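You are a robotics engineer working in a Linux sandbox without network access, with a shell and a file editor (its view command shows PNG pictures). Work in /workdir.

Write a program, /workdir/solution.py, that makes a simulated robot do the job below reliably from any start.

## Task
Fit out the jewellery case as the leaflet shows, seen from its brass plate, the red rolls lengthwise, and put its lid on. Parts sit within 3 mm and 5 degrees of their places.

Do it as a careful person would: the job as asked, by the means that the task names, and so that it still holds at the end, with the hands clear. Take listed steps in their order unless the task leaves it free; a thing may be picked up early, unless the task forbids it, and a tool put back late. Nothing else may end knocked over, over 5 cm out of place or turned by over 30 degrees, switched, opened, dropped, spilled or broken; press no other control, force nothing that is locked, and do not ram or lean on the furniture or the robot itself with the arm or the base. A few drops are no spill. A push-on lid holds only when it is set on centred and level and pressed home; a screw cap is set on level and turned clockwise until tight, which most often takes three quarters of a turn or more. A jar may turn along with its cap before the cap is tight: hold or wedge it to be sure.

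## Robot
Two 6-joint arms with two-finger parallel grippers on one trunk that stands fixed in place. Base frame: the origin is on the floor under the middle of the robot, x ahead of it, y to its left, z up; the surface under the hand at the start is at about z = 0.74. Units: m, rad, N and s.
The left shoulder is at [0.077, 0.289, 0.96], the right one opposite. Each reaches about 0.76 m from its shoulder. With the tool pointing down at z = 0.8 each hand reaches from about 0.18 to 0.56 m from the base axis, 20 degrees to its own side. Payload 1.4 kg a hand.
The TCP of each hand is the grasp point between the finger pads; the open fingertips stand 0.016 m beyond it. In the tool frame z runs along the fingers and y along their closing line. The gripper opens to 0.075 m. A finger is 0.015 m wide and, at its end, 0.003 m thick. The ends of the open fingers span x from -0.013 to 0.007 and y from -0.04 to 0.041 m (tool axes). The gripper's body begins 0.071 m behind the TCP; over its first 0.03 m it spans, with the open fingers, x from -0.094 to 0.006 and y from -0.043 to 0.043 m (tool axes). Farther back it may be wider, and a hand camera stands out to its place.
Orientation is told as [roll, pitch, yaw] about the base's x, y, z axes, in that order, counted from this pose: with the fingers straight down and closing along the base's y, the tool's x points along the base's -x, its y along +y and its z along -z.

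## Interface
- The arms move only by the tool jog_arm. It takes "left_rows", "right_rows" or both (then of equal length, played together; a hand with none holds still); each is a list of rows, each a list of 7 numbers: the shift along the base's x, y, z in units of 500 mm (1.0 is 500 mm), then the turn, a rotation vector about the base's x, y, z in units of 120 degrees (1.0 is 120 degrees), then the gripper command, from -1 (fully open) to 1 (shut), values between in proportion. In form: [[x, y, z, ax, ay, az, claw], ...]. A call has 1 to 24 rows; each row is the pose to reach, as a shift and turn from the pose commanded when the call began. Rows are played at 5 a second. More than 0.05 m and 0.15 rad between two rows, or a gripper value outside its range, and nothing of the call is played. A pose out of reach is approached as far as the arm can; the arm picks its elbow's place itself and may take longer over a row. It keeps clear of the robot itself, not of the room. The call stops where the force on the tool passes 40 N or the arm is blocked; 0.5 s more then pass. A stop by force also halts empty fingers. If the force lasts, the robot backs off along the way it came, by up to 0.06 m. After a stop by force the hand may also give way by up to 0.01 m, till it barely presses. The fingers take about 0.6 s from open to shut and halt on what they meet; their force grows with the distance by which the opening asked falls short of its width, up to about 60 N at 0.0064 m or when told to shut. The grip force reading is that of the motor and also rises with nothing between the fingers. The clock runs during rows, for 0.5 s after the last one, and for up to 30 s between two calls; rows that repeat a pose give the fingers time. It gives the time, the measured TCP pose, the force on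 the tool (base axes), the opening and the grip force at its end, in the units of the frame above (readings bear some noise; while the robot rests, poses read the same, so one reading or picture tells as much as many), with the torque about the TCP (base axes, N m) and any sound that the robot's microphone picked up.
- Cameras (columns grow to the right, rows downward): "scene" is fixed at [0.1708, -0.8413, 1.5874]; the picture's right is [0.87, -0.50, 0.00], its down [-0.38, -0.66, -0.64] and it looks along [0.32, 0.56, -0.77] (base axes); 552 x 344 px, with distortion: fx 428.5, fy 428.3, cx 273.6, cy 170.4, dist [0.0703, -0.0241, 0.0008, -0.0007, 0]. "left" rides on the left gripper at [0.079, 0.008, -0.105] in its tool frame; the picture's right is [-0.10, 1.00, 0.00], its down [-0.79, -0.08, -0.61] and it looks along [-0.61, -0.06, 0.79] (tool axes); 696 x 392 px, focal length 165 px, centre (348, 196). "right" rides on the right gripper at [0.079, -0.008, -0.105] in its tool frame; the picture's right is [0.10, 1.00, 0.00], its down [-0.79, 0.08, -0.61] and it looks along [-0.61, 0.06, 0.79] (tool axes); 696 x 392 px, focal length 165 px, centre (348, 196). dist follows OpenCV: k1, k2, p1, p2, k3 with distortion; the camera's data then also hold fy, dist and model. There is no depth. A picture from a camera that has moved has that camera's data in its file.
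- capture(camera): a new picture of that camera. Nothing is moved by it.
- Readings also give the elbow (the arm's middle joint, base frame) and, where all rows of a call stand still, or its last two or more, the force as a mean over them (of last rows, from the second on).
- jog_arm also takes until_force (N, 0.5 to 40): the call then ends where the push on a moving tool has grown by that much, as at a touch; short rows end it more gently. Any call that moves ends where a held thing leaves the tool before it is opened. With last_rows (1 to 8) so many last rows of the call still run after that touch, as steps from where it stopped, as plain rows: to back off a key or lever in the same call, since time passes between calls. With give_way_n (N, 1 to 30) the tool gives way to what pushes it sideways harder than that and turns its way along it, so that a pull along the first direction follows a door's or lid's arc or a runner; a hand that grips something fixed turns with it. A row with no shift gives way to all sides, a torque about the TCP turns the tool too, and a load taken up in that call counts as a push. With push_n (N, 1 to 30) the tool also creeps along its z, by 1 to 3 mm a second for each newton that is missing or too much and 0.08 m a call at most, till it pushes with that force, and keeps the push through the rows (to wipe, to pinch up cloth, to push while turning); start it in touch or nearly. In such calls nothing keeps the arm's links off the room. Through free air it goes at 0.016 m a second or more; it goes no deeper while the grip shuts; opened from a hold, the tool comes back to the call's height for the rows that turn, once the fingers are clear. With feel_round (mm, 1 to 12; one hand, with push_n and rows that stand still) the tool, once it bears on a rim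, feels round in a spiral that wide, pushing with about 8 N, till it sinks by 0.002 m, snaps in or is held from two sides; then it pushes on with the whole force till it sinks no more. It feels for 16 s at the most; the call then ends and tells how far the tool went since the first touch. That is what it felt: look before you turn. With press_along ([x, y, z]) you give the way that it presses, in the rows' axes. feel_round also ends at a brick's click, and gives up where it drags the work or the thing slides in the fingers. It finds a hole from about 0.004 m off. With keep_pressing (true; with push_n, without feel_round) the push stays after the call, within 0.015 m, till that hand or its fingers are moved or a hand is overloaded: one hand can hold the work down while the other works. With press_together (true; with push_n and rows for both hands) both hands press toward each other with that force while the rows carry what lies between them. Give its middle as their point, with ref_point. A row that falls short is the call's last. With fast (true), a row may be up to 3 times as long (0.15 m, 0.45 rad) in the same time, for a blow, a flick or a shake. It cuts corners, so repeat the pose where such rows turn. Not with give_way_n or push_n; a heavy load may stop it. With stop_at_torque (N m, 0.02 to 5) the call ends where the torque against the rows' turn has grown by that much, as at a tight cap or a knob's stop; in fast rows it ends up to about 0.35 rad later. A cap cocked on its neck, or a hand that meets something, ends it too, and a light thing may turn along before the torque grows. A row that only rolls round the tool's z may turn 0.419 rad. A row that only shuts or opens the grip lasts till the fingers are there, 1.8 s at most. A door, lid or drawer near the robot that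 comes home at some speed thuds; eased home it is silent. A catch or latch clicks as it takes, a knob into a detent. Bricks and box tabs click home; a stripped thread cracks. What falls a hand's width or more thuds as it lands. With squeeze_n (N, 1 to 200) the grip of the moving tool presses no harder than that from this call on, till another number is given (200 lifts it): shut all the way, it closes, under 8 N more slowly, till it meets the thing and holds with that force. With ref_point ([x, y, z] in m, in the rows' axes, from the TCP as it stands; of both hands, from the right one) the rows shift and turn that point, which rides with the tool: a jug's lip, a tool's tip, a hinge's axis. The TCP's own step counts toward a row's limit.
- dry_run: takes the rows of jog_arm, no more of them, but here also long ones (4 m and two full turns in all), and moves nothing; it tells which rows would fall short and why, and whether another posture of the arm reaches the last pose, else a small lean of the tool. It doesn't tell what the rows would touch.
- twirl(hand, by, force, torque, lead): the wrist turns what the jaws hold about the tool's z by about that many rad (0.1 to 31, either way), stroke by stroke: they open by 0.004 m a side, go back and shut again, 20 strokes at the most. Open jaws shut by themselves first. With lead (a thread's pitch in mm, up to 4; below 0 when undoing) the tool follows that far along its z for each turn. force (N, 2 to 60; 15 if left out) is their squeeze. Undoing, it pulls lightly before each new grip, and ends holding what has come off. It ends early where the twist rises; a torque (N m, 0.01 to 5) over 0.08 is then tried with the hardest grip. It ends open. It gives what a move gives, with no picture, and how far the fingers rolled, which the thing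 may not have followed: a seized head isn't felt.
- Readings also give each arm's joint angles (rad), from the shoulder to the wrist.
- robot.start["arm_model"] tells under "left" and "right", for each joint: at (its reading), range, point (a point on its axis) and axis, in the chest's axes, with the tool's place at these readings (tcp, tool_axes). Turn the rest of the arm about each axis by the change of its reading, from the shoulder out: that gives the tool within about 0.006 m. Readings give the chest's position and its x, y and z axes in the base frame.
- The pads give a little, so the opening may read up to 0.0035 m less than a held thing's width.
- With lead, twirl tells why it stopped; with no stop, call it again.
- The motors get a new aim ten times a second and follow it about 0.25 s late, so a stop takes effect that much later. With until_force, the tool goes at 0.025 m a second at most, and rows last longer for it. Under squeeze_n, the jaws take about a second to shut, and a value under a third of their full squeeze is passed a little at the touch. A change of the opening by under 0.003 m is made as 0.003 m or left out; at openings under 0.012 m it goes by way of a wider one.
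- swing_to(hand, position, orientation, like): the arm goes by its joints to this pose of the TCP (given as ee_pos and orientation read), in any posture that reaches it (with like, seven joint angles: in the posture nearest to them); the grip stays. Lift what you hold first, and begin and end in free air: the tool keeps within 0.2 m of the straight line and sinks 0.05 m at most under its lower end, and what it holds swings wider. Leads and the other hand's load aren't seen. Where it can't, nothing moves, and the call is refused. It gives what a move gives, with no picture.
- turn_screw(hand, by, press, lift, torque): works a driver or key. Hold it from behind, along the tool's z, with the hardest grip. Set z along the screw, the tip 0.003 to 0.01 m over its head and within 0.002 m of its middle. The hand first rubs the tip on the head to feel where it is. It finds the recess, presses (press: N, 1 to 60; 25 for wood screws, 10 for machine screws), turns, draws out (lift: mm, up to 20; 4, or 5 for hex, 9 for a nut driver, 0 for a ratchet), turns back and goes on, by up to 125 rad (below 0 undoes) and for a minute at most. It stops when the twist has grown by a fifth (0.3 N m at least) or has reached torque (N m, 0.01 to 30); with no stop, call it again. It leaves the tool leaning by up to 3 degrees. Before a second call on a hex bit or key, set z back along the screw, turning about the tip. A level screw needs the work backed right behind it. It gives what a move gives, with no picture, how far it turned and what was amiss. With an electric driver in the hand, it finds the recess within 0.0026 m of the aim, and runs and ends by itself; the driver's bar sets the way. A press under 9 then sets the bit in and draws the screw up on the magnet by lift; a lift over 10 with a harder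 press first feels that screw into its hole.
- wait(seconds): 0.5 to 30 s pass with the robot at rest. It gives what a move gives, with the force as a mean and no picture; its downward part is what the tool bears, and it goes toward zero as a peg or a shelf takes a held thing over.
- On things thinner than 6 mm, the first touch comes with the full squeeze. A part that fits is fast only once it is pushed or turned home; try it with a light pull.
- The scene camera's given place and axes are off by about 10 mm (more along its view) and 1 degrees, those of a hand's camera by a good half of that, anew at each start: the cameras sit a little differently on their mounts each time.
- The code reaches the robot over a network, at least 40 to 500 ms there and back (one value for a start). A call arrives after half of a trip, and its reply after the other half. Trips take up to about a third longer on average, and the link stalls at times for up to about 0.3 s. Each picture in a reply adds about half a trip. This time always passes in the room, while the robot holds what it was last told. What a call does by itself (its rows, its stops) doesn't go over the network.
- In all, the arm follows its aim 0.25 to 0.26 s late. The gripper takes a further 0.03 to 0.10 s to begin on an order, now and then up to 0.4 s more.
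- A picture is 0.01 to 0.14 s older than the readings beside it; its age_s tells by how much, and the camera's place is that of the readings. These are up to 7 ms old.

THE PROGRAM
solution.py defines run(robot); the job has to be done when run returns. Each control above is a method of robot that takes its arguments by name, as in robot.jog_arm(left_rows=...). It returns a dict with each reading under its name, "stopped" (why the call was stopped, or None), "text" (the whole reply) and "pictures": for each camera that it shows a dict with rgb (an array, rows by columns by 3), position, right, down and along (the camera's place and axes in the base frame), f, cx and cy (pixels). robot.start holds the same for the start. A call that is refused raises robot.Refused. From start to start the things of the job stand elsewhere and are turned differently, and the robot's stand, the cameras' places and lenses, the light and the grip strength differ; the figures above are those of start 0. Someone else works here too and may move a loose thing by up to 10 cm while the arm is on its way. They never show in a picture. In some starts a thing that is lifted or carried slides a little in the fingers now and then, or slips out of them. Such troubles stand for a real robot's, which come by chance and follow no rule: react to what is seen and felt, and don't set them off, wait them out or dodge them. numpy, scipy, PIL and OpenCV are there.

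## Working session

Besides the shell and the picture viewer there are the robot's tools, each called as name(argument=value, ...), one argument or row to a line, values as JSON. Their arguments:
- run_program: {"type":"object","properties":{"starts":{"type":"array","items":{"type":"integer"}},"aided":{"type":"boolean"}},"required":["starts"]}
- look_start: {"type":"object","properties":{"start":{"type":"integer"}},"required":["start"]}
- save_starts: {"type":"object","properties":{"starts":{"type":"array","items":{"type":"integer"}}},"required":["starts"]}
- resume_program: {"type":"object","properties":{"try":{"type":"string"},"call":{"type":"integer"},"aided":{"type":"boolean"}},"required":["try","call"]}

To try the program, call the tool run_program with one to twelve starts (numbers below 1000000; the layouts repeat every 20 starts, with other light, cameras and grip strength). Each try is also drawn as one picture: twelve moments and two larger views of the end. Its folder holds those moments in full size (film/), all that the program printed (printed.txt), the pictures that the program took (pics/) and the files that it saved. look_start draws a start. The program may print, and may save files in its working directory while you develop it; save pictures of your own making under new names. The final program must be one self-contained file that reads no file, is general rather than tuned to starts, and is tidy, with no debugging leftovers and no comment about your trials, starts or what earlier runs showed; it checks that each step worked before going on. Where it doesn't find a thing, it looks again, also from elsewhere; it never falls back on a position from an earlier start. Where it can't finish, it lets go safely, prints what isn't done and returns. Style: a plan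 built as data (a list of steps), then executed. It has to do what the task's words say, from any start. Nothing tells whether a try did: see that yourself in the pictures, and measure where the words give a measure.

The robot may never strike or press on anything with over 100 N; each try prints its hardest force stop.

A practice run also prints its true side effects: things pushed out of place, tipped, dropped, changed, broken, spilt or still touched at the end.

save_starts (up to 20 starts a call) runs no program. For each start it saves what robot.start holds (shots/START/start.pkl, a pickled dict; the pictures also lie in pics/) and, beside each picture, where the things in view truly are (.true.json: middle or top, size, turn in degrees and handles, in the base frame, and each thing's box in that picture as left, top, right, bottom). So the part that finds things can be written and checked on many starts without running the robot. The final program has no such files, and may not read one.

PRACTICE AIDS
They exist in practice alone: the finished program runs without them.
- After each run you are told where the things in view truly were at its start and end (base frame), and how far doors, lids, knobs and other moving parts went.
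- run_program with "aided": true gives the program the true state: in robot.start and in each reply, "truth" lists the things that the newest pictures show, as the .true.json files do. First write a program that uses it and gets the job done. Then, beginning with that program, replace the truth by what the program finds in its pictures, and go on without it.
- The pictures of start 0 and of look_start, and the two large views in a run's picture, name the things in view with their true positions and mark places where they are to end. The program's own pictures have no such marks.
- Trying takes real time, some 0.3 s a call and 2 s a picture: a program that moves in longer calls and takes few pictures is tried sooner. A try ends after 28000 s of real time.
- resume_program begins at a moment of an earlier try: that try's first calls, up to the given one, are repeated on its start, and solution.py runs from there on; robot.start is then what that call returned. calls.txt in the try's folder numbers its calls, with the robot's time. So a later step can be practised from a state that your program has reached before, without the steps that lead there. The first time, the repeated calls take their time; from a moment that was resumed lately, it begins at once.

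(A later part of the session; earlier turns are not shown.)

```bash
cd /workdir; cat src/d_arm.py src/h_main.py dev/hooks.py
```

```text
# ---------------------------------------------------------------- one arm

OPEN = 75 * MM
TIP = 16 * MM                                         # the fingertips beyond the TCP
LAG = np.array([5, 23, 14, 10, 12, 8]) * 1e-3         # by how much friction makes each joint trail its command
STIFFNESS = np.array([80, 80, 80, 10, 10, 10])        # of the joints, in N m a rad
SHOULDER = np.array([0, 1, 0, 0, 0, 0])
WRIST = np.array([0, 0, 0, 1, 1, 1])
SHAKE = np.repeat((2.0, -1.7, 1.4, -1.2, 1.0, -0.8, 0.0), 2)    # a dying wobble, in units of that lag
FINGER = [np.array(part) * MM for part in (
    [(7, 0, 16), (7, 2.5, 16), (-6, 0, 16), (7, 7.5, -13), (7, 0, -13), (-27, 0, -13)],
    [(7, 7.5, -13), (7, 0, -13), (-27, 0, -13), (7, 26, -56), (7, 0, -56), (-70, 0, -56)])]
PALM = np.vstack([corners((-74, -66, -71), (9, 66, -55)), corners((-94, -43, -100), (6, 43, -71))]) * MM


class Trouble(Exception):
    """A step did not work."""


def claw_for(opening):
    return float(np.clip(1 - 2 * opening / OPEN, -1, 1))


def hand_parts(opening):
    """The fingers and the palm as convex clouds of points in the tool's frame."""
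    return [(part + (0, opening / 2, 0)) * (1, side, 1) for part in FINGER for side in (-1, 1)] + [PALM]


def split_turn(matrix):
    """A tool's orientation as a heading and a lean (a level rotation vector) under that heading."""
    x, y, z, w = Rotation.from_matrix(matrix @ TOOL_DOWN).as_quat()
    heading = 2 * math.atan2(z, w)
    return heading, rotvec(rot((0, 0, -heading)) @ matrix @ TOOL_DOWN)


def tool_turn(heading, lean=0.0, roll=0.0):
    """The tool's orientation; with a lean above zero the fingers point away from the camera."""
    return rot((0, 0, heading)) @ rot((roll, 0, 0)) @ rot((0, -lean, 0)) @ TOOL_DOWN


class Arm:
    """An arm with its gripper and camera. Poses are true ones, joint angles are as the motors read them."""

    def __init__(self, robot, side):
        self.robot, self.side, self.reply = robot, side, robot.start
        self.model = Kinematics(robot.start["arm_model"][side], np.array(robot.start["chest position"]))
        self.offsets, self.skew = np.zeros(6), np.eye(4)    # what the readings miss, at the joints and the tool
        self.bias, self.lag = np.zeros(6), LAG               # what the commands add against sag and friction
        self.command, self.claw, self.squeeze, self.load = self.read_pose(), -1.0, 200.0, 0.0
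        picture = robot.start["pictures"][side]
        self.given_mount = self.mount = inverse(self.command) @ self.given_camera(picture)
        colours = picture["rgb"][:len(picture["rgb"]) // 2].reshape(-1, 3) + 1.0
        light = colours.mean(1)
        self.white = np.median((colours / light[:, None])[light >= np.percentile(light, 70)], 0)

    # ---- readings

    def read_pose(self):
        turn = Rotation.from_euler("xyz", self.reply[self.side + "_orientation"]).as_matrix()
        return frame(self.reply[self.side + "_ee_pos"], turn @ TOOL_DOWN)

    def joints_at(self, read_pose):
        solved = self.model.solve(read_pose)
        read = np.array(self.reply[self.side + "_joint angles"])[self.model.JOINTS]
        return read if solved is None else 0.65 * solved + 0.35 * read

    @property
    def joints(self):
        return self.joints_at(self.read_pose())

    @property
    def pose(self):
        return self.forward(self.joints)

    @property
    def opening(self):
        return self.reply[self.side + "_grip_width"]

    def forward(self, joints):
        return self.model.forward(joints + self.offsets) @ self.skew

    def solve(self, pose):
        joints = self.model.solve(pose @ inverse(self.skew))
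        return None if joints is None else joints - self.offsets

    def margin(self, pose):
        return self.model.margin(self.solve(pose))

    # ---- pictures

    @staticmethod
    def given_camera(picture):
        axes = np.array([picture["right"], picture["down"], picture["along"]]).T
        return frame(picture["position"], rot(rotvec(axes)))

    def look(self):
        picture = self.robot.capture(camera=self.side)["pictures"][self.side]
        view = View((picture["rgb"] / self.white).astype(np.float32), picture["f"],
                    (picture["cx"] - 0.5, picture["cy"] - 0.5))
        view.joints = self.joints_at(self.given_camera(picture) @ inverse(self.given_mount))
        view.opening = self.opening
        return self.situate(view)

    def situate(self, view):
        """Give a view of this arm its camera's pose, and mark what the hand covers."""
        view.tool = self.forward(view.joints)
        view.camera = view.tool @ self.mount
        view.covered[:] = 0
        for part in hand_parts(view.opening):
            view.cover(apply(view.tool, part))
        return view

    def find_mount(self, views):
        """Where the camera sits on the hand, from the open fingers, which all its pictures share."""
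        mean = View(np.mean([view.image for view in views], 0), views[0].focal, views[0].centre)
        spread = (4 * MM, 4 * MM, 8 * MM, 0.007, 0.007, 0.007)
        fits = (mean.fit(FINGERS, frame((0, 0, depth)) @ inverse(self.given_mount), spread, about=np.eye(4))
                for depth in (0, -8 * MM, 8 * MM))
        self.mount = inverse(max(fits, key=lambda fit: fit.share).pose)

    # ---- moving

    def play(self, commands):
        """Command these joint angles in turn, with sag made up for, in as few calls as their number allows."""
        poses, last = [], self.command
        for joints in commands:
            joints = joints + self.bias + self.load * self.model.jacobian(joints)[2] / STIFFNESS
            pose = self.model.forward(np.clip(joints, self.model.limits[:, 0] + 0.01, self.model.limits[:, 1] - 0.01))
            step = twist_of(inverse(last) @ pose)
            count = int(max(np.linalg.norm(step[:3]) / 0.048, np.linalg.norm(step[3:]) / 0.145)) + 1
            poses += [last @ nudge(step * k / count) for k in range(1, count)] + [pose]
            last = pose
        for first in range(0, len(poses), 24):
            batch = poses[first:first + 24]
            rows = [[*((pose[:3, 3] - self.command[:3, 3]) / 0.5).tolist(),
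                     *(rotvec(pose[:3, :3] @ self.command[:3, :3].T) / (120 * DEG)).tolist(), self.claw]
                    for pose in batch]
            try:
                self.reply = self.robot.jog_arm(**{self.side + "_rows": rows}, squeeze_n=self.squeeze)
            except self.robot.Refused as refusal:
                raise Trouble(f"a move of the {self.side} arm was refused: {refusal}") from None
            if self.reply["stopped"] or "out of reach" in self.reply["text"]:
                reason = self.reply["stopped"] or "out of reach"
                self.reset()
                raise Trouble(f"the {self.side} arm's move ended early: {reason}")
            self.command = batch[-1]

    def follow(self, path):
        """Go through these joint angles, with each command ahead by what friction takes."""
        leads = self.lag * np.tanh(np.diff([self.joints, *path], axis=0) / 0.002)
        self.play(np.vstack([path + leads, path[-1] + np.outer((1, 1, 0), leads[-1])]))

    def learn(self, path):
        """Correct sag and friction by what the joints have missed that went slowly but far along this path."""
        if len(path) > 2 and abs(path[-1] - path[-2]).max() < 0.06:
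            way = path[-1] - path[-3]
            ways = np.sign(way) * (abs(way) > LAG) * (1 - WRIST)
            miss = np.clip(path[-1] - self.joints, -0.012, 0.012) * abs(ways)
            self.bias = np.where(ways, np.clip(self.bias + 0.25 * miss, -0.5 * LAG, 0.5 * LAG), self.bias)
            self.lag = np.clip(self.lag + 0.25 * miss * ways, 0.6 * LAG, 1.5 * LAG)

    def stretch(self, start, goal, pace):
        """Joint angles along a straight way, turning the way round that the wrist allows."""
        first, last = self.solve(start), self.solve(goal)
        if self.model.margin(last) < 0:
            raise Trouble(f"the {self.side} arm does not reach {goal[:3, 3].round(3)}")
        (heading, lean), (end_heading, end_lean) = split_turn(start[:3, :3]), split_turn(goal[:3, :3])
        rough = 0 if first is None else (last - first)[[0, 5]] @ np.sign(self.model.axes[[0, 5], 2])
        turn = rough + wrap(end_heading - heading - rough)
        way = goal[:3, 3] - start[:3, 3]
        count = int(max(np.linalg.norm(way) / pace, math.hypot(turn, *(end_lean - lean)) / 0.12)) + 1
        stations, path = [0], [self.joints if first is None else first]
        for station in range(1, count + 1):
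            share = station / count
            matrix = rot((0, 0, heading + share * turn)) @ rot(lean + share * (end_lean - lean)) @ TOOL_DOWN
            joints = self.solve(frame(start[:3, 3] + share * way, matrix))
            if station == count or self.model.margin(joints) > 0.02:
                stations.append(station)
                path.append(joints)
        return np.array([np.interp(range(1, count + 1), stations, angles) for angles in zip(*path)]).T

    def move(self, *poses, pace=0.03):
        stops = [self.pose, *poses]
        path = [joints for a, b in zip(stops, stops[1:]) for joints in self.stretch(a, b, pace)]
        self.follow(path)
        self.learn(path)

    def travel(self, goal, height, front):
        """Go over the things with the TCP at that height, and turn only nearer to the robot than x = front."""
        start = self.pose
        ends = [raised(pose, max(height - pose[2, 3], 0)) for pose in (start, goal)]
        step = twist_of(inverse(ends[0]) @ ends[1])
        far = np.linalg.norm(step[:3]) > 0.06 or np.linalg.norm(step[3:]) > 0.3
        inner = [shifted(pose, (front - pose[0, 3], 0, 0)) for pose in ends if far and pose[0, 3] > front + 0.01]
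        self.move(*(pose for pose in (ends[0], *inner, ends[1]) if self.margin(pose) > 0), goal)

    def rates(self, joints, point):
        """How each joint moves and turns a point that rides with the tool."""
        rates = self.model.jacobian(joints + self.offsets)
        return np.vstack([rates[:3] + np.cross(rates[3:].T, point - self.forward(joints)[:3, 3]).T, rates[3:]])

    def small_move(self, grasp, goal, start=None, lift=True):
        """Joint angles that give the held part the goal's place and heading, by the wrist and the shoulder's lift.

        Without that lift, the part's height is left to itself.
        """
        joints, hold = self.joints if start is None else start, inverse(grasp)
        wanted, free = ([0, 1, 2, 5], [1, 3, 4, 5]) if lift else ([0, 1, 5], [3, 4, 5])
        for _ in range(3):
            part = self.forward(joints) @ hold
            rates = self.rates(joints, part[:3, 3])[np.ix_(wanted, free)]
            miss = np.append((goal - part)[:3, 3], UP * wrap(yaw_of(goal) - yaw_of(part)))[wanted]
            joints[free] += np.clip(np.linalg.lstsq(rates, miss, rcond=0.01)[0], -0.1, 0.1)
        return joints

    def shake_to(self, joints):
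        """Bring the wrist to these angles in free air: a dying wobble leaves it in the middle of its friction."""
        self.play(np.where(WRIST, joints + np.outer(SHAKE, LAG), self.joints))
        miss = (joints - self.joints) * WRIST
        self.bias = np.clip(self.bias + miss * np.clip(abs(miss) / 0.012, 0.2, 0.7), -2 * LAG, 2 * LAG)

    def lower(self, point, depth):
        """Lower a point that rides with the tool by the shoulder alone: that far, or till it rests on something."""
        start = self.joints
        rate = -self.rates(start, point)[2, 1]
        turn, lead = SHOULDER * depth / rate, SHOULDER * self.lag * np.sign(depth / rate)
        self.play(start + lead + np.outer((0.25, 0.5, 0.75, 1, 1, 1), turn))
        for more in (1.3, 1.6):
            if (start + turn - self.joints)[1] * rate * np.sign(depth) > 3 * MM:
                self.play([start + turn + more * lead] * 2)
        self.relax()

    def press(self, joints, point, forces):
        """Ease toward these angles, the wrist trembling free of its friction, and push at a point with each force."""
        start = self.joints
        shares = np.minimum(np.arange(1, len(forces) + 1) / 3, 1)[:, None]
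        tremble = np.append(1.7 * (-1) ** np.arange(len(forces) - 1), 0)[:, None] * LAG * WRIST
        lead = self.lag * np.tanh((joints - start) / 0.002) * (1 - WRIST)
        give = forces @ self.rates(start, point)[:3] / STIFFNESS
        self.play(start + shares * (joints - start) + lead + tremble + give)

    def relax(self):
        """Let the arm rest where it is, pressing on nothing."""
        self.play([self.joints] * 2)

    def grip(self, opening, squeeze=200.0, load=0.0):
        self.claw, self.squeeze, self.load = claw_for(opening), squeeze, load
        self.play([self.joints] * 7)

    def rise(self, height):
        """Go straight up by that much, or as far as the arm reaches."""
        poses = [raised(self.pose, share * height) for share in (1, 0.7, 0.4)]
        for pose in [pose for pose in poses if self.margin(pose) > 0.02][:1]:
            self.move(pose, pace=0.01)

    def reset(self):
        """Make the commanded pose known again after a move that has ended early."""
        self.command = self.read_pose()
        if not self.reply["stopped"]:
            angles = Rotation.from_matrix(self.command[:3, :3] @ TOOL_DOWN).as_euler("xyz")
            with contextlib.suppress(self.robot.Refused):
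                self.reply = self.robot.swing_to(hand=self.side, position=self.command[:3, 3].tolist(),
                                                 orientation=angles.tolist())


def calibrate(arms, records):
    """Fit what the arms' readings miss, so that each thing stands level in one place in all views.

    A record is (arm, view, shape, sighting).
    """
    shapes = list(dict.fromkeys(shape for _, _, shape, _ in records))
    places = [max((fit for _, _, seen, fit in records if seen is shape), key=lambda fit: fit.count).pose
              for shape in shapes]
    least = np.diag(np.array([0.8 * MM] * 3 + [0.004] * 3) ** 2)
    terms = []
    for arm, view, shape, fit in records:
        doubt = np.linalg.inv(fit.certainty + np.eye(6)) + least * (np.linalg.norm((view.camera - fit.pose)[:3, 3]) / 0.22) ** 2
        terms.append((arms.index(arm), view.joints, arm.mount @ inverse(view.camera) @ fit.pose, shapes.index(shape),
                      np.linalg.cholesky(np.linalg.inv(doubt)).T))
    usual = np.tile([0.04] * 6 + [1.5 * MM] * 3 + [0.012] * 3, len(arms))

    def misses(values):
        errors, spots = values[:len(usual)].reshape(-1, 12), values[len(usual):].reshape(-1, 3)
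        skews = [nudge(error[6:]) for error in errors]
        intos = [inverse(upright(x, y, TABLE_Z, yaw)) for x, y, yaw in spots]
        rows = [weight @ twist_of(intos[thing] @ arms[k].model.forward(joints + errors[k, :6]) @ skews[k] @ local)
                for k, joints, local, thing, weight in terms]
        return np.concatenate([row / (1 + row @ row / 30) ** 0.35 for row in rows] + [values[:len(usual)] / usual])

    start = np.concatenate([np.append(arm.offsets, twist_of(arm.skew)) for arm in arms]
                           + [(*place[:2, 3], yaw_of(place)) for place in places])
    values = least_squares(misses, start, x_scale="jac", max_nfev=25).x
    for arm, error in zip(arms, values[:len(usual)].reshape(-1, 12)):
        arm.offsets, arm.skew = error[:6], nudge(error[6:])


# ---------------------------------------------------------------- the plan

@dataclass
class Step:
    title: str
    action: object
    arguments: tuple = ()


def fit_part(bench, shape, seat):
    """Bring the handiest loose part of this shape to a seat in the case."""
    loose = [thing for thing in bench.things if thing.shape is shape and thing.holder is not bench.case]
    Fitting(bench, min(loose, key=lambda thing: np.linalg.norm(thing.pose[:3, 3] - bench.right.model.base)), seat).run()


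def clear_hands(bench):
    for arm in bench.arms:
        bench.park(arm)


def make_plan():
    """The leaflet's steps; seats are in the case's frame, with the brass plate at -y."""
    seats = [("long divider", LONG, upright(0, 0, FLOOR)),
             ("left short divider", SHORT, upright(-PITCH, 0, FLOOR, 90 * DEG)),
             ("right short divider", SHORT, upright(PITCH, 0, FLOOR, 90 * DEG)),
             ("green cushion, back middle", GREEN, upright(0, PITCH, FLOOR)),
             ("red pad, back left", RED, upright(-2 * PITCH, PITCH, FLOOR)),
             ("red pad, back right", RED, upright(2 * PITCH, PITCH, FLOOR)),
             ("blue pad, front left", BLUE, upright(-2 * PITCH, -PITCH, FLOOR)),
             ("blue pad, front right", BLUE, upright(2 * PITCH, -PITCH, FLOOR)),
             ("lid", LID, upright(0, 0, LEDGE + 1 * MM))]
    return [Step("find the case and its parts", Bench.survey, ({CASE: 1, LID: 1, RACK: 1, RED: 2, GREEN: 1, BLUE: 2},)),
            Step("find the brass plate", Bench.face_case),
            *(Step("fit the " + title, fit_part, (shape, seat)) for title, shape, seat in seats),
            Step("take the hands clear", clear_hands)]


def run(robot):
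    bench, plan = Bench(robot), make_plan()
    for index, step in enumerate(plan):
        try:
            step.action(bench, *step.arguments)
        except Trouble as trouble:
            print(f"Stopped: {trouble}. Not done: " + "; ".join(left.title for left in plan[index:]))
            with contextlib.suppress(Trouble):
                clear_hands(bench)
            return
        print("Done:", step.title)


# ======== development hooks
import pickle as _pk, sys as _sys, time as _time, traceback as _tb
_L=dict(views=[],fits=[],cur=None,n=0,truth={}); _F=open('dev.txt','w'); _print=print
np.set_printoptions(suppress=True,precision=1,linewidth=200)
def dlog(*a): _print(*a,file=_F,flush=True)
def print(*a):
    dlog('##',*a)
    if not str(a[0]).startswith('Done'): _print(f"[{_L['n']}]",' '.join(map(str,a))[:150])
def _f6(T): t=twist_of(T); return '[%.1f %.1f %.1f | %.1f %.1f %.1f]'%(*(t[:3]*1e3),*(t[3:]/DEG))
def _who(skip=2):
    f=_sys._getframe(skip); n=[]
    while f and len(n)<2:
        if f.f_code.co_name not in ('w','play','follow','move','dip','<genexpr>','travel','go','<lambda>'): n.append(f.f_code.co_name)
        f=f.f_back
    return '<'.join(n)
class _Rob:
    def __init__(s,r): s._r=r
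    def __getattr__(s,k):
        v=getattr(s._r,k)
        if k not in ('jog_arm','capture','swing_to','wait'): return v
        def w(**kw):
            rep=v(**kw); _L['n']+=1; _L['rep']=rep
            if rep.get('stopped'): dlog('STOP',rep['stopped'])
            for l in rep.get('text','').split('\n'):
                if 'sound' in l or 'heard' in l or 'reach' in l: dlog('   TEXT',l[:200])
            return rep
        return w
def _after(cls,name):
    def deco(fn):
        old=getattr(cls,name)
        def w(self,*a,**k):
            r=old(self,*a,**k); fn(self,r,*a,**k); return r
        setattr(cls,name,w)
    return deco
@_after(Fitting,'__init__')
def _(s,r,*a): _L['cur']=s; dlog('=====',s.shape.name,'cpu %.0f'%_time.process_time())
@_after(Fitting,'plan')
def _(s,r): r=s.transfer; dlog('plan',r.arm.side,'cost %.1f'%r.cost,'lean',split_turn(r.approach[:3,:3])[1][:2]/DEG,'head %.0f'%(split_turn(r.approach[:3,:3])[0]/DEG),'part',_f6(s.part.pose),'spot',r.spot is not None and _f6(r.spot))
@_after(Arm,'play')
def _(s,r,cmds):
    c=_L['cur']; x=_f6(frame(s.pose[:3,3],s.pose[:3,:3]@TOOL_DOWN))
    if c and c.arm is s: x='off '+_f6(c.offset())+' h %.1f %.1f'%tuple(c.heights()) if c.grasp is not None else 'tip %s'%(apply(inverse(c.part.pose)@s.pose,(0,0,TIP))*1e3)
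    dlog(_L['n'],_who(),s.side[0],x,'F',np.round(s.reply[s.side+'_wrist_force']).astype(int),'w %.1f'%(s.opening*1e3))
@_after(Arm,'look')
def _(s,v):
    v.n=_L['n']; v.side=s.side; v.white=s.white; _L['views'].append(v); c=_L['cur']; x=''; T=_L['rep'].get('truth') or []
    v.truth=T
    for t in T:
        if 'walnut' in t['name']: _L['truth']['case']=upright(*t['centre'][:2],0.74,t['yaw']*DEG)
    if c and 'case' in _L['truth']:
        key=c.shape.name.replace('lying ','').split()[0]; ts=[t for t in T if key in t['name'].split() and 'centre' in t]
        if ts:
            ref=c.held_pose() if c.grasp is not None else c.part.pose
            t=min(ts,key=lambda t:np.linalg.norm(t['centre']-ref[:3,3])); S=_L['truth']['case']@c.seat
            x='TRUE centre %s yaw %.0f tilt %s'%((apply(inverse(S),t['centre'])-(0,0,c.shape.size[2]/2))*1e3,wrap(t['yaw']*DEG-yaw_of(S),c.shape.period)/DEG,t.get('tilt'))
    dlog(_L['n'],'look',_who(),x)
@_after(View,'fit')
def _(s,r,shape,guess,spread,others=(),about=None):
    c=_L['cur']
    if not hasattr(s,'n'): dlog('mount',r.share,_f6(r.pose@inverse(guess))); return
    if c is None or 'sightings' in _who() and r.share<0.7: return
    _L['fits'].append(dict(n=s.n,name=shape.name,guess=guess,spread=np.array(spread),others=list(others),about=about,pose=r.pose,share=r.share,px=s.edges(shape,r.pose,others)[1].astype(np.float32),who=_who()))
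    if 'search' in _who() and r.share<0.6 or 'refit' in _who() or 'slide' in _who()  or 'sightings' in _who(): return
    dlog('     fit',shape.name,'%.2f/%d'%(r.share,r.count),'d',_f6(inverse(guess)@r.pose),*(('off',_f6(inverse(c.case.pose@c.seat)@r.pose)) if shape is c.shape and gap(r.pose,c.case.pose)<.1 else ()))
def _res(s,r,*a): dlog('RESULT',s.shape.name[:5],r,_L.pop('c',''),'h %.1f %.1f'%tuple(s.heights()))
_after(Fitting,'drop_in')(_res); _after(Fitting,'tip_in')(_res)
@_after(Fitting,'is_home')
def _(s,r): dlog('RESULT out',r,_f6(inverse(s.place)@s.part.pose))
@_after(Carrying,'take')
def _(s,r,*a): dlog('     learnt',s.arm.side[0],s.arm.bias*1e3,s.arm.lag[:3]*1e3)
@_after(Bench,'settle')
def _(s,r,t,*a): dlog('     settle',t.shape.name,_f6(t.pose),t.holder and t.holder.shape.name)
@_after(Bench,'refit')
def _(s,r,v,shape,guess,*a):
    if 'sightings' not in _who() or r.share>0.7: dlog('     fit*',v.n,shape.name,'%.2f/%d'%(r.share,r.count),'d',_f6(inverse(guess)@r.pose))
@_after(Bench,'face_case')
def _(s,r):
    for a in s.arms: dlog(a.side,a.offsets*1e3,_f6(a.skew))
    for t in s.things: dlog(t.shape.name,_f6(t.pose))
    dlog('brass',[(sd*int(np.sign(p[:3,0]@s.case.pose[:3,0])),round(b,2),round(a)) for v,p in s.case_views for sd in (-1,1) for b,a in [brass_on_wall(v,p,sd)] if a])
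_run=run
def run(robot):
    try: _run(_Rob(robot))
    except Exception: dlog(_tb.format_exc()); _print(_tb.format_exc()[-500:])
    dlog('cpu',_time.process_time())
    _pk.dump(dict(fits=_L['fits'],views={v.n:dict(side=v.side,white=v.white,camera=v.camera,tool=v.tool,opening=v.opening,truth=v.truth,joints=v.joints) for v in _L['views']}),open('dev.pkl','wb'))
```

```bash
cd /workdir; cat src/e_plan.py src/f_bench.py
```

```text
# ---------------------------------------------------------------- choosing grasps and places

@dataclass(frozen=True)
class Handling:
    """How a kind of part is held; lengths are in mm, angles in degrees."""

    width: float          # between the fingers
    open_to: float        # on the way to it
    loosen_to: float      # to let go
    squeeze: float        # N
    weight: float         # N
    tip_height: float     # of the fingertips over its underside
    headings: tuple       # of the hand on it
    spots: tuple          # along it, where the hand may hold it to fit it
    other_spots: tuple    # where it may also be held to be brought nearer
    slant: tuple          # along its x and y, so that one corner leads the way into the seat
    aside: tuple          # of its place toward that corner, while that dips in


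HANDLING = {
    LONG: Handling(5, 30, 22, 60, 0.1, 11.5, (0, 180), (-14, -8, -46), (-74, -60, 0, 14, 46), (0, 0), (-0.3, 0)),
    SHORT: Handling(5, 30, 22, 60, 0.1, 11.5, (0, 180), (22, -24, -32), (-46, 0), (0, 0), (-0.3, 0)),
    LID: Handling(19, 55, 45, 60, 2.3, 27.5, tuple(range(0, 360, 15)), (0,), (), (2, 2.8), (2.2, 2.2)),
    **dict.fromkeys(PADS, Handling(53, 75, 66, 25, 0.2, 17.5, (0, 90, 180, 270), (0,), (), (7, 7), (-3, -3))),
    **dict.fromkeys(LYING.values(), Handling(24, 46, 46, 40, 0.1, -1.5, (0, 180), (-20, 20), (0,), (0, 0), (0, 0))),
}
TRUNK_X = 0.172    # the hands keep ahead of the robot's own body
LEANS = (-38, -30, -20, -10, 0, 10, 17, 24, 30, 35, 39, 44)
CAMERA_BODY = corners((-22, -22, -24), (22, 22, 2)) * MM


@dataclass(eq=False)
class Thing:
    """A thing on the table; one that stands in another keeps its pose relative to that."""

    shape: Shape
    local: np.ndarray
    holder: "Thing" = None

    @property
    def pose(self):
        return self.local if self.holder is None else self.holder.pose @ self.local

    def put(self, pose, holder=None):
        self.local = nudge(twist_of(pose if holder is None else inverse(holder.pose) @ pose))
        self.holder = holder


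@dataclass
class Transfer:
    """One arm takes a part by a grasp (the tool's pose on it) to its seat, or to a spot on the table.

    With a second grasp, the spot is in the air, and the other arm takes the part over there.
    """

    arm: Arm
    cost: float
    grasp: np.ndarray
    approach: np.ndarray
    seat: np.ndarray = None
    spot: np.ndarray = None
    second_grasp: np.ndarray = None


def alike(shape, pose):
    """The poses in which the shape looks the same."""
    return [pose @ upright(0, 0, 0, turn) for turn in np.arange(0, 2 * math.pi - 0.01, shape.period)]


def grasps(shape, fitting):
    """(cost, grasp, approach) for the ways to hold a part, either to fit it or only to bring it nearer.

    A far part may be approached a little askew; it squares up as the fingers shut.
    """
    how = HANDLING[shape]
    spots, skews = how.spots, [(0, 0)]
    if not fitting and shape is not LID:
        spots = how.spots + how.other_spots
        skews += [(0, roll) for roll in (-5, 5, -10, 10, -15, 15)]
        skews += [(twist, roll) for twist in (-12, 12) for roll in (0, -7, 7) if shape in PADS]
    for heading, (rank, spot), lean, (twist, roll) in itertools.product(how.headings, enumerate(spots), LEANS, skews):
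        pinch = rot((0, 0, heading * DEG)) @ (spot, 0, how.tip_height + 7 * (math.cos(lean * DEG) + abs(math.sin(lean * DEG)))) * MM
        cost = ((lean - 10) / (22 if fitting else 30)) ** 2 + (abs(lean) > 30) + 0.3 * min(rank, 3)
        cost += abs(roll) / 2 + abs(twist) / 6 + (abs(math.cos(heading * DEG)) if shape is LID else 0)
        turns = tool_turn(heading * DEG, lean * DEG), tool_turn((heading + twist) * DEG, lean * DEG, roll * DEG)
        yield cost, *(frame(pinch - turn[:, 2] * (TIP - 7 * MM), turn) for turn in turns)


def leading_corner(shape, seat, grasp):
    """The signs of x and y of the corner that goes in first.

    A pad's points to the case's middle, the lid's to the camera, and a divider's away from the wrist.
    """
    toward = (apply(inverse(seat), (1 * MM, 0, 0)) if shape in PADS else
              apply(grasp, (0.08, 0.001, -0.1)) if shape is LID else grasp[:3, 2])
    return np.where(toward[:2] < 0, -1.0, 1.0)


def slanted(shape, corner, height, share=1.0):
    """A part's pose over its seat, with a share of its slant and its leading corner at that height."""
    slant = np.array(HANDLING[shape].slant) * corner * share * DEG
    turn = rot((-slant[1], slant[0], 0))
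    return frame(UP * (height - turn[2, :2] @ (corner * shape.size[:2] / 2)), turn)


def strain(arm, tool):
    """A cost for working at this pose, from how near the arm is to its limits there and a little above."""
    margin = arm.margin(tool)
    if margin > 0.06:
        margin = min(margin, arm.margin(raised(tool, 0.06)))
    return math.inf if margin <= 0.06 else (0.15 / margin) ** 2


def distances(points, things):
    """How far each point is from the nearest of the things."""
    least = np.full(len(points), math.inf)
    for thing in things:
        local, boxes = apply(inverse(thing.pose), points)[:, None], thing.shape.boxes
        least = np.minimum(least, np.linalg.norm(local - np.clip(local, boxes[:, 0], boxes[:, 1]), axis=2).min(1))
    return least


def clearance(points, things):
    return distances(points, things).min()


def crowding(arm, tool, opening, things):
    """A cost for how near the open hand comes to the table and the things."""
    clouds = hand_parts(opening) + [apply(arm.mount, CAMERA_BODY)]
    points = [apply(tool, ((cloud[:, None] + cloud) / 2).reshape(-1, 3)) for cloud in clouds]
    room = min(clearance(np.vstack(points), things), np.vstack(points[2:])[:, 2].min() - TABLE_Z,
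               np.vstack(points[:2])[:, 2].min() - TABLE_Z + 6 * MM, np.vstack(points)[:, 0].min() - TRUNK_X)
    return 12 * max(1 - room / (14 * MM), 0) ** 2


def seat_options(arms, shape, seat, case, neighbours):
    """Every way to hold a part over its seat, the easiest first."""
    options = []
    for arm, turned, (cost, grasp, _) in itertools.product(arms, alike(shape, seat), grasps(shape, True)):
        tool = case.pose @ turned @ grasp
        cost += strain(arm, tool) / 2
        if cost < math.inf:
            entering = slanted(shape, leading_corner(shape, turned, grasp), 5 * MM, 1.3)
            cost += strain(arm, case.pose @ turned @ entering @ grasp) / 2
        if cost < math.inf:
            tips = apply(tool, [(0, side * HANDLING[shape].loosen_to * MM / 2, TIP) for side in (-1, 1)])
            cost += 1.5 * (clearance(tips, neighbours) < 6 * MM)
            options.append(Transfer(arm, cost, grasp, grasp, seat=turned))
    return sorted(options, key=lambda option: option.cost)


def with_pick(options, shape, pose, things, keep):
    """The best few of the options, with the cost of taking the part at this pose added."""
    reached = sorted((replace(option, cost=option.cost + strain(option.arm, pose @ option.approach)) for option in options),
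                     key=lambda option: option.cost)
    near = [thing for thing in things if np.linalg.norm((thing.pose - pose)[:2, 3]) < 0.32]
    best = []
    for option in reached:
        if option.cost == math.inf or len(best) == keep and option.cost >= best[-1].cost:
            break
        option.cost += crowding(option.arm, pose @ option.approach, HANDLING[shape].open_to * MM, near)
        best = sorted(best + [option], key=lambda option: option.cost)[:keep]
    return best


def free_spots(shape, things, area):
    """(cost, pose) for the places within the area (low and high x, y) where the part can stand free."""
    low, high = area
    rim = np.array(list(itertools.product(np.linspace(-0.5, 0.5, 9), (-0.5, 0, 0.5), (0.2,)))) * shape.size
    for x, y, yaw in itertools.product(np.arange(low[0] + 0.01, high[0], 0.03), np.arange(low[1], high[1], 0.03),
                                       np.arange(0, shape.period - 0.01, 22.5 * DEG)):
        pose = upright(x, y, TABLE_Z, yaw)
        points = apply(pose, rim)
        if (points[:, :2] > low).all() and (points[:, :2] < high).all():
            room = clearance(points, things)
            if room > 16 * MM:
                yield (20 * MM / room) ** 2 + 8 * max(0.33 - points[:, 0].min(), 0), pose


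def shunning(options, failed):
    """The options, dearer where they are like a transfer that has failed."""
    return [replace(option, cost=option.cost + 2 * sum(
        bad.arm is option.arm and abs(bad.grasp - option.grasp).max() < 0.2 for bad in failed)) for option in options]


def plan_transfer(arms, part, seat, case, things, area, failed):
    """The easiest way to bring a part to its seat: straight there, or first to a spot that suits better."""
    shape, others = part.shape, [thing for thing in things if thing is not part]
    pads = [thing for thing in others if thing.holder is case and thing.shape in PADS]
    options = seat_options(arms, shape, seat, case, pads)
    turn = yaw_of(inverse(case.pose) @ part.pose)
    straight = [replace(option, cost=option.cost + 0.12 * abs(wrap(yaw_of(option.seat) - turn))) for option in options]
    best = min(with_pick(shunning(straight, failed), shape, part.pose, others, 1), default=None)
    limit = best.cost - 3.5 if best else math.inf
    if not options or limit < options[0].cost + 1:
        return best
    takes = [take for arm in arms for take in with_pick(
        shunning([Transfer(arm, *way) for way in grasps(shape, False)], failed), shape, part.pose, others, 8)]
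    handy = [option for option in options if option.cost < options[0].cost + 1.2][:24]
    for cost, spot in sorted(free_spots(shape, others, area), key=lambda entry: entry[0]):
        puts = [replace(take, cost=take.cost + cost + strain(take.arm, turned @ take.grasp), spot=turned)
                for take in takes if take.cost + cost + options[0].cost < limit for turned in alike(shape, spot)]
        put = min(puts, key=lambda option: option.cost, default=None)
        if put is None or put.cost + options[0].cost >= limit:
            continue
        put.cost += crowding(put.arm, put.spot @ put.grasp, HANDLING[shape].open_to * MM, others)
        for onward in with_pick(handy, shape, spot, others, 1):
            if put.cost + onward.cost < limit:
                best, limit = put, put.cost + onward.cost - 0.15
    return best


def plan_handover(arms, part, things, failed):
    """The easiest way to take a lying divider by its edges and offer its faces to the other hand."""
    takes = shunning([Transfer(arm, *way) for arm in arms for way in grasps(part.shape, False)], failed)
    options = []
    for take in with_pick(takes, part.shape, part.pose, [thing for thing in things if thing is not part], 16):
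        taker, ahead = next(arm for arm in arms if arm is not take.arm), np.sign(take.grasp[0, 0])
        second = frame((take.grasp[0, 3] + ahead * 46 * MM, 0, TIP + 3 * MM), tool_turn(math.acos(ahead)))
        if abs(second[0, 3]) > part.shape.size[0] / 2 - 20 * MM:
            continue
        for x, yaw, roll in itertools.product((0.32, 0.4), np.arange(0, 360, 20) * DEG, (-0.85, -0.65, 0.65, 0.85)):
            pose = frame((x, 0, TABLE_Z + 0.13), rot((0, 0, yaw)) @ rot((roll, 0, 0)))
            spot = pose @ inverse(FALLEN)
            tools = [(take.arm, spot @ take.grasp), (taker, pose @ second)]
            if all(tool[2, 2] < -0.3 and tool[1, 2] * np.sign(arm.model.base[1]) < -0.4 for arm, tool in tools):
                cost = sum(strain(arm, tool @ frame((0, 0, -back))) for arm, tool in tools for back in (0, 0.08))
                options.append(replace(take, cost=take.cost + cost, spot=spot, second_grasp=second))
    return min((option for option in options if option.cost < math.inf), key=lambda option: option.cost, default=None)


# ---------------------------------------------------------------- where the things are

WORK_AREA = np.array([(0.15, -0.76), (0.82, 0.4)])
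ROUGH = np.array([8 * MM, 8 * MM, 12 * MM, 0.05, 0.05, 0.1])         # doubts: before the arms are calibrated,
FOUND = np.array([7 * MM, 7 * MM, 2 * MM, 0.01, 0.01, 0.1])          # about a thing found by its colour,
KNOWN = np.array([3 * MM, 3 * MM, 2 * MM, 0.008, 0.008, 0.025])      # about one that was seen before,
PERCHED = np.array([4 * MM, 4 * MM, 6 * MM, 0.08, 0.08, 0.05])       # about one that rests on another,
SLOTTED = np.array([3 * MM, 0.2 * MM, 6 * MM, 0.002, 0.06, 0.002])   # and about a divider in its slots


def is_good(fit, share=0.75):
    return fit.share >= share and fit.count >= 30


def rolls_lie_along(view, pose):
    """Whether the top of a red pad at this pose changes less along its x than across it."""
    ticks = np.linspace(-17, 17, 18) * MM
    pixels = view.pixels(apply(pose, np.stack([*np.meshgrid(ticks, ticks, indexing="ij"), np.full((18, 18), 32 * MM)], -1)))
    light = np.ma.masked_array(np.log(sample(view.image, pixels, cv2.INTER_LINEAR).sum(2) + 20), ~view.shows(pixels))
    return bool(light.mean(1).std() < light.mean(0).std())


def is_level(pose):
    return tilt_of(pose) < 0.04 and pose[2, 3] < TABLE_Z + 12 * MM


def is_plausible(view, shape, fit, share=0.75):
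    return is_good(fit, share) and (shape is not RED or rolls_lie_along(view, fit.pose))


def guesses(view, shape, area):
    """Upright poses in that part of the table where the shape's colours show."""
    turns = (0, math.pi / 2) if shape is RED else np.arange(0, shape.period - 0.01, math.pi)
    return [pose @ upright(0, 0, 0, turn) for _, pose in view.candidates(shape, *area, 4) for turn in turns]


def search(view, shape, area, spread, others=()):
    """The sightings of the shape, standing upright in that part of the table."""
    fits = (view.fit(shape, pose, spread, others) for pose in guesses(view, shape, area))
    return [fit for fit in fits if is_plausible(view, shape, fit)]


def slide(view, shape, fit, spread, others):
    """Long edges of beech fit nearly as well when shifted along themselves: find the best such shift."""
    shifts = np.arange(-24, 25, 4) * MM if shape.paint[0][0] == "beech" and fit.share > 0.5 else []
    return max([fit] + [view.fit(shape, fit.pose @ frame((x, 0, 0)), spread / 2, others) for x in shifts],
               key=lambda fit: fit.share + fit.count / 5000)


def weight_of(fit):
    return fit.count * fit.share ** 4


def gap(a, b):
    return np.linalg.norm((a - b)[:2, 3])


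def likeliest(fits, count):
    """The poses of the places where most of the sightings agree."""
    poses = []
    while fits and len(poses) < count:
        groups = [[other for other in fits if gap(fit.pose, other.pose) < 0.02] for fit in fits]
        poses.append(max(max(groups, key=lambda group: sum(map(weight_of, group))), key=weight_of).pose)
        fits = [fit for fit in fits if gap(fit.pose, poses[-1]) > 0.045]
    return poses


def brass_on_wall(view, case, side):
    """How much more brass the middle of a long wall shows than its flanks, and how many pixels tell so."""
    grid = np.stack(np.meshgrid(np.linspace(-45, 45, 31), [side * 70.0], np.linspace(6, 16, 5), indexing="ij"), -1)[:, 0] * MM
    pixels = view.pixels(apply(case, grid))
    middle = abs(grid[:, 0, 0]) < 11 * MM
    if side * apply(inverse(case), view.camera[:3, 3])[1] < 0.09 or not view.shows(pixels[middle]).all():
        return 0.0, 0.0
    brass = sample(view.colour("brass"), pixels, cv2.INTER_LINEAR)
    area = cv2.contourArea(cv2.convexHull(pixels[middle].reshape(-1, 2).astype(np.float32)))
    return float(brass[middle].mean() - brass[abs(grid[:, 0, 0]) > 22 * MM].mean()), area


def vantage(arm, target, distance, heading, lean=0.0, roll=0.0):
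    """A pose from which the hand's camera sees the target; heading counts from the arm's own direction."""
    bearing = math.atan2(*(target - arm.model.base)[1::-1])
    for outward in np.arange(0, 1.0, 0.05):
        turn = rot(outward * np.array([math.sin(bearing), -math.cos(bearing), 0])) @ tool_turn(bearing + heading, lean, roll)
        pose = frame(target - turn @ (arm.mount[:3, 3] + distance * unit(np.array([-0.22, 0, 1]))), turn)
        pose = raised(pose, max(TABLE_Z + 0.11 - pose[2, 3], 0))
        if arm.margin(pose) > 0.12:
            return pose
    return None


class Bench:
    """The two arms, and what they know of the things on the table."""

    def __init__(self, robot):
        self.arms = self.left, self.right = [Arm(robot, "left"), Arm(robot, "right")]
        self.parked = set()
        self.things, self.case, self.rack = [], None, None
        self.area = WORK_AREA          # the part of the table that the things show to be there
        self.front = 0.42              # hands and parts turn on the robot's side of this x
        self.case_views = []

    def park(self, arm):
        if arm not in self.parked:
            outward = np.sign(arm.model.base[1])
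            arm.travel(frame((0.24, outward * 0.52, TABLE_Z + 0.22), tool_turn(outward * 0.6)), TABLE_Z + 0.16, self.front)
            self.parked.add(arm)

    def go(self, arm, pose, height=TABLE_Z + 0.11):
        """Take one arm to a pose, with the other one out of its way."""
        for other in self.arms:
            if other is not arm:
                self.park(other)
        self.parked.discard(arm)
        arm.travel(pose, height, self.front)

    def look_from(self, arm, poses):
        for pose in poses:
            if pose is not None and arm.margin(pose) > 0.03:
                self.go(arm, pose)
                yield arm.look()

    def overview(self, arm, shift=0.0):
        spots = (0.26, 0.08) if arm is self.left else (-0.1, -0.3, -0.5)
        return self.look_from(arm, [frame((0.37 + abs(shift), y + shift, TABLE_Z + 0.23), tool_turn(0, 0.15)) for y in spots])

    def calibrate(self):
        """Look at the table from above and at a large thing from several sides; return the views."""
        views = {}
        for arm, landmark in ((self.left, RACK), (self.right, CASE)):
            views[arm] = list(self.overview(arm))
            for pose in likeliest([fit for view in views[arm] for fit in search(view, landmark, WORK_AREA, ROUGH)], 1):
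                angles = ((-1.1, 0.1, 0.0), (-0.3, 0.45, -0.25), (0.4, 0.45, 0.25), (1.1, 0.1, 0.0))
                views[arm] += self.look_from(arm, [vantage(arm, pose[:3, 3], 0.25, *angle) for angle in angles])
            arm.find_mount(views[arm])
        calibrate(self.arms, [(arm, view, shape, fit) for arm in self.arms for view in map(arm.situate, views[arm])
                              for shape in (CASE, LID, RACK)
                              for fit in sorted(search(view, shape, WORK_AREA, ROUGH), key=weight_of)[-1:]
                              if is_good(fit, 0.82)])
        return [arm.situate(view) for arm in self.arms for view in views[arm]]

    def survey(self, wanted):
        """Find so many things of each shape."""
        views, sightings = self.calibrate(), {shape: [] for shape in wanted}
        for shift in (0.05, -0.05, None):
            for view, shape in itertools.product(views, wanted):
                fits = search(view, shape, WORK_AREA, FOUND)
                sightings[shape] += fits
                self.case_views += [(view, fit.pose) for fit in fits if shape is CASE]
            poses = {shape: likeliest(sightings[shape], count) for shape, count in wanted.items()}
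            missing = [shape.name for shape, count in wanted.items() if len(poses[shape]) < count]
            if not missing:
                break
            if shift is None:
                raise Trouble("not found: " + ", ".join(missing))
            views = [view for arm in self.arms for view in self.overview(arm, shift)]
        self.things = [Thing(shape, pose) for shape in wanted for pose in poses[shape]]
        self.case, self.rack = (next(thing for thing in self.things if thing.shape is shape) for shape in (CASE, RACK))
        self.things += [Thing(shape, pose, self.rack) for shape, pose in RACKED]
        places = np.array([thing.pose[:2, 3] for thing in self.things])
        self.area = np.array([places.min(0) - 0.02, (self.case.pose[0, 3] + 0.06, places[:, 1].max() + 0.03)])
        self.front = min(self.case.pose[0, 3] - 0.03, 0.45)

    def face_case(self):
        """Turn the case's frame so that its brass plate is at -y."""
        for angles in ((0.0, 0.6), (-1.0, 0.5), (1.0, 0.5), None):
            proof = 0.0
            for view, pose in self.case_views:
                if gap(pose, self.case.pose) < 0.02:
                    for side in (-1, 1):
                        brass, area = brass_on_wall(view, pose, side)
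                        proof -= side * np.sign(pose[:3, 0] @ self.case.pose[:3, 0]) * (brass - 0.2) * area
            if abs(proof) > 8:
                self.case.put(self.case.pose @ upright(0, 0, 0, 0 if proof > 0 else math.pi))
                return
            if angles is None:
                raise Trouble("the brass plate was not seen")
            for view in self.look_from(self.right, [vantage(self.right, self.case.pose[:3, 3], 0.25, *angles)]):
                if self.locate(view, self.case):
                    self.case_views.append((view, self.case.pose))

    def screens(self, thing):
        """What may hide parts of the thing."""
        return [(other.pose, other.shape.boxes) for other in self.things
                if other is not thing and gap(other.pose, thing.pose) < 0.16 and thing is not self.rack]

    def aspects_of(self, shape):
        if shape is RACK:
            return [rack_shape([(thing.shape, thing.local) for thing in self.things if thing.holder is self.rack])]
        return aspects(shape)

    def has_room(self, thing, shape, pose):
        """Whether the thing could be there without reaching into the table or the other things."""
        core = np.vstack([low + np.outer(np.linspace(0.2, 0.8, 9), high - low) for low, high in shape.boxes])
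        others = [other for other in self.things if other is not thing and other.holder is not thing]
        sunk = apply(pose, shape.boxes.reshape(-1, 3))[:, 2].min() < TABLE_Z - 10 * MM
        return not sunk and (distances(apply(pose, core), others) == 0).mean() < 0.25

    def refit(self, view, shape, pose, others, spread=None):
        """The best fit near a pose."""
        spread = (KNOWN if is_level(pose) else PERCHED) if spread is None else spread
        fit, aspect = max(((view.fit(aspect, pose, spread, others), aspect) for aspect in self.aspects_of(shape)),
                          key=lambda entry: weight_of(entry[0]))
        return slide(view, aspect, fit, spread, others)

    def settle(self, thing, shape, pose, holder=None):
        """Note a thing's pose, turned as little as its looks allow."""
        thing.shape = shape
        thing.put(max(alike(shape, pose), key=lambda turned: turned[:3, 0] @ thing.pose[:3, 0]), holder)

    def locate(self, view, thing):
        """Bring the pose of a thing up to date; tell if it was seen."""
        if thing.holder is not None and not self.locate(view, thing.holder):
            return False
        if thing.holder is self.case:
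            return True
        shape, others = thing.shape, self.screens(thing)
        fit = self.refit(view, shape, thing.pose, others)
        if thing.holder is None and not is_plausible(view, shape, fit, 0.66 if shape is CASE else 0.8):
            found = search(view, self.aspects_of(shape)[0], thing.pose[:2, 3] + [[-0.13], [0.13]], FOUND, others)
            fits = [self.refit(view, shape, other.pose, others, KNOWN / 2) for other in found
                    if self.has_room(thing, shape, other.pose)]
            fit = max(fits + [fit], key=lambda fit: weight_of(fit) * is_plausible(view, shape, fit, 0.6))
        if not is_plausible(view, shape, fit, 0.6 if shape is CASE else 0.68):
            return False
        self.settle(thing, shape, fit.pose, thing.holder)
        return True

    def sightings(self, views, thing, shape):
        """(weight, view, shape, pose) for the places near the thing where at least two views show that shape."""
        others = [(other.pose, other.shape.boxes) for other in self.things
                  if other is not thing and other.holder is not thing]
        random, found = np.random.default_rng(0), []
        for view in views:
            level = guesses(view, self.aspects_of(shape)[0], thing.pose[:2, 3] + [[-0.16], [0.16]])
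            level += [thing.pose, thing.pose @ upright(0, 0, 0, math.pi)]
            tilted = [raised(pose @ nudge(random.normal(size=6) * (0.012, 0.012, 0, 0.15, 0.12, 0.1)), height * MM)
                      for pose in level + 2 * level[-2:] for height in range(0, 36, 4)]
            fits = [view.fit(aspect, pose, spread, others) for poses, spread in ((level, FOUND), (tilted, 1.5 * PERCHED))
                    for pose in poses for aspect in self.aspects_of(shape)]
            fits = [fit for fit in fits if is_plausible(view, shape, fit, 0.6) and self.has_room(thing, shape, fit.pose)]
            for first in sorted(fits, key=weight_of)[-3:]:
                seen = [(self.refit(other, shape, first.pose, others), other) for other in views]
                seen = [(fit, other) for fit, other in seen if is_plausible(other, shape, fit, 0.72)
                        and self.has_room(thing, shape, fit.pose)]
                if len(seen) > 1:
                    fit, best = max(seen, key=lambda entry: weight_of(entry[0]))
                    found.append((sum(weight_of(fit) for fit, _ in seen), best, shape, fit.pose))
        return found

    def find_again(self, thing):
        """Look for a thing from several places: it may have been moved, or have fallen over or onto something."""
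        target = thing.pose[:3, 3]
        arm = min(self.arms, key=lambda arm: np.linalg.norm(arm.model.base - target))
        shapes = next((pair for pair in LYING.items() if thing.shape in pair), [thing.shape])
        for distance, headings in ((0.26, (-0.9, 0.0, 0.9)), (0.34, (1.6, 0.5, -0.5, -1.6))):
            views = list(self.look_from(arm, [vantage(arm, target, distance, heading, 0.15) for heading in headings]))
            if thing is self.case or thing.holder is self.rack:
                if any(self.locate(view, thing) for view in views):
                    return
            found = [entry for shape in shapes for entry in self.sightings(views, thing, shape)]
            if found:
                _, view, shape, pose = max(found, key=lambda entry: entry[0])
                slotted = shape in DIVIDERS and gap(pose, self.case.pose) < 0.06 and self.locate(view, self.case)
                return self.settle(thing, shape, pose, self.case if slotted else None)
        raise Trouble(f"the {thing.shape.name} is not to be found")
```

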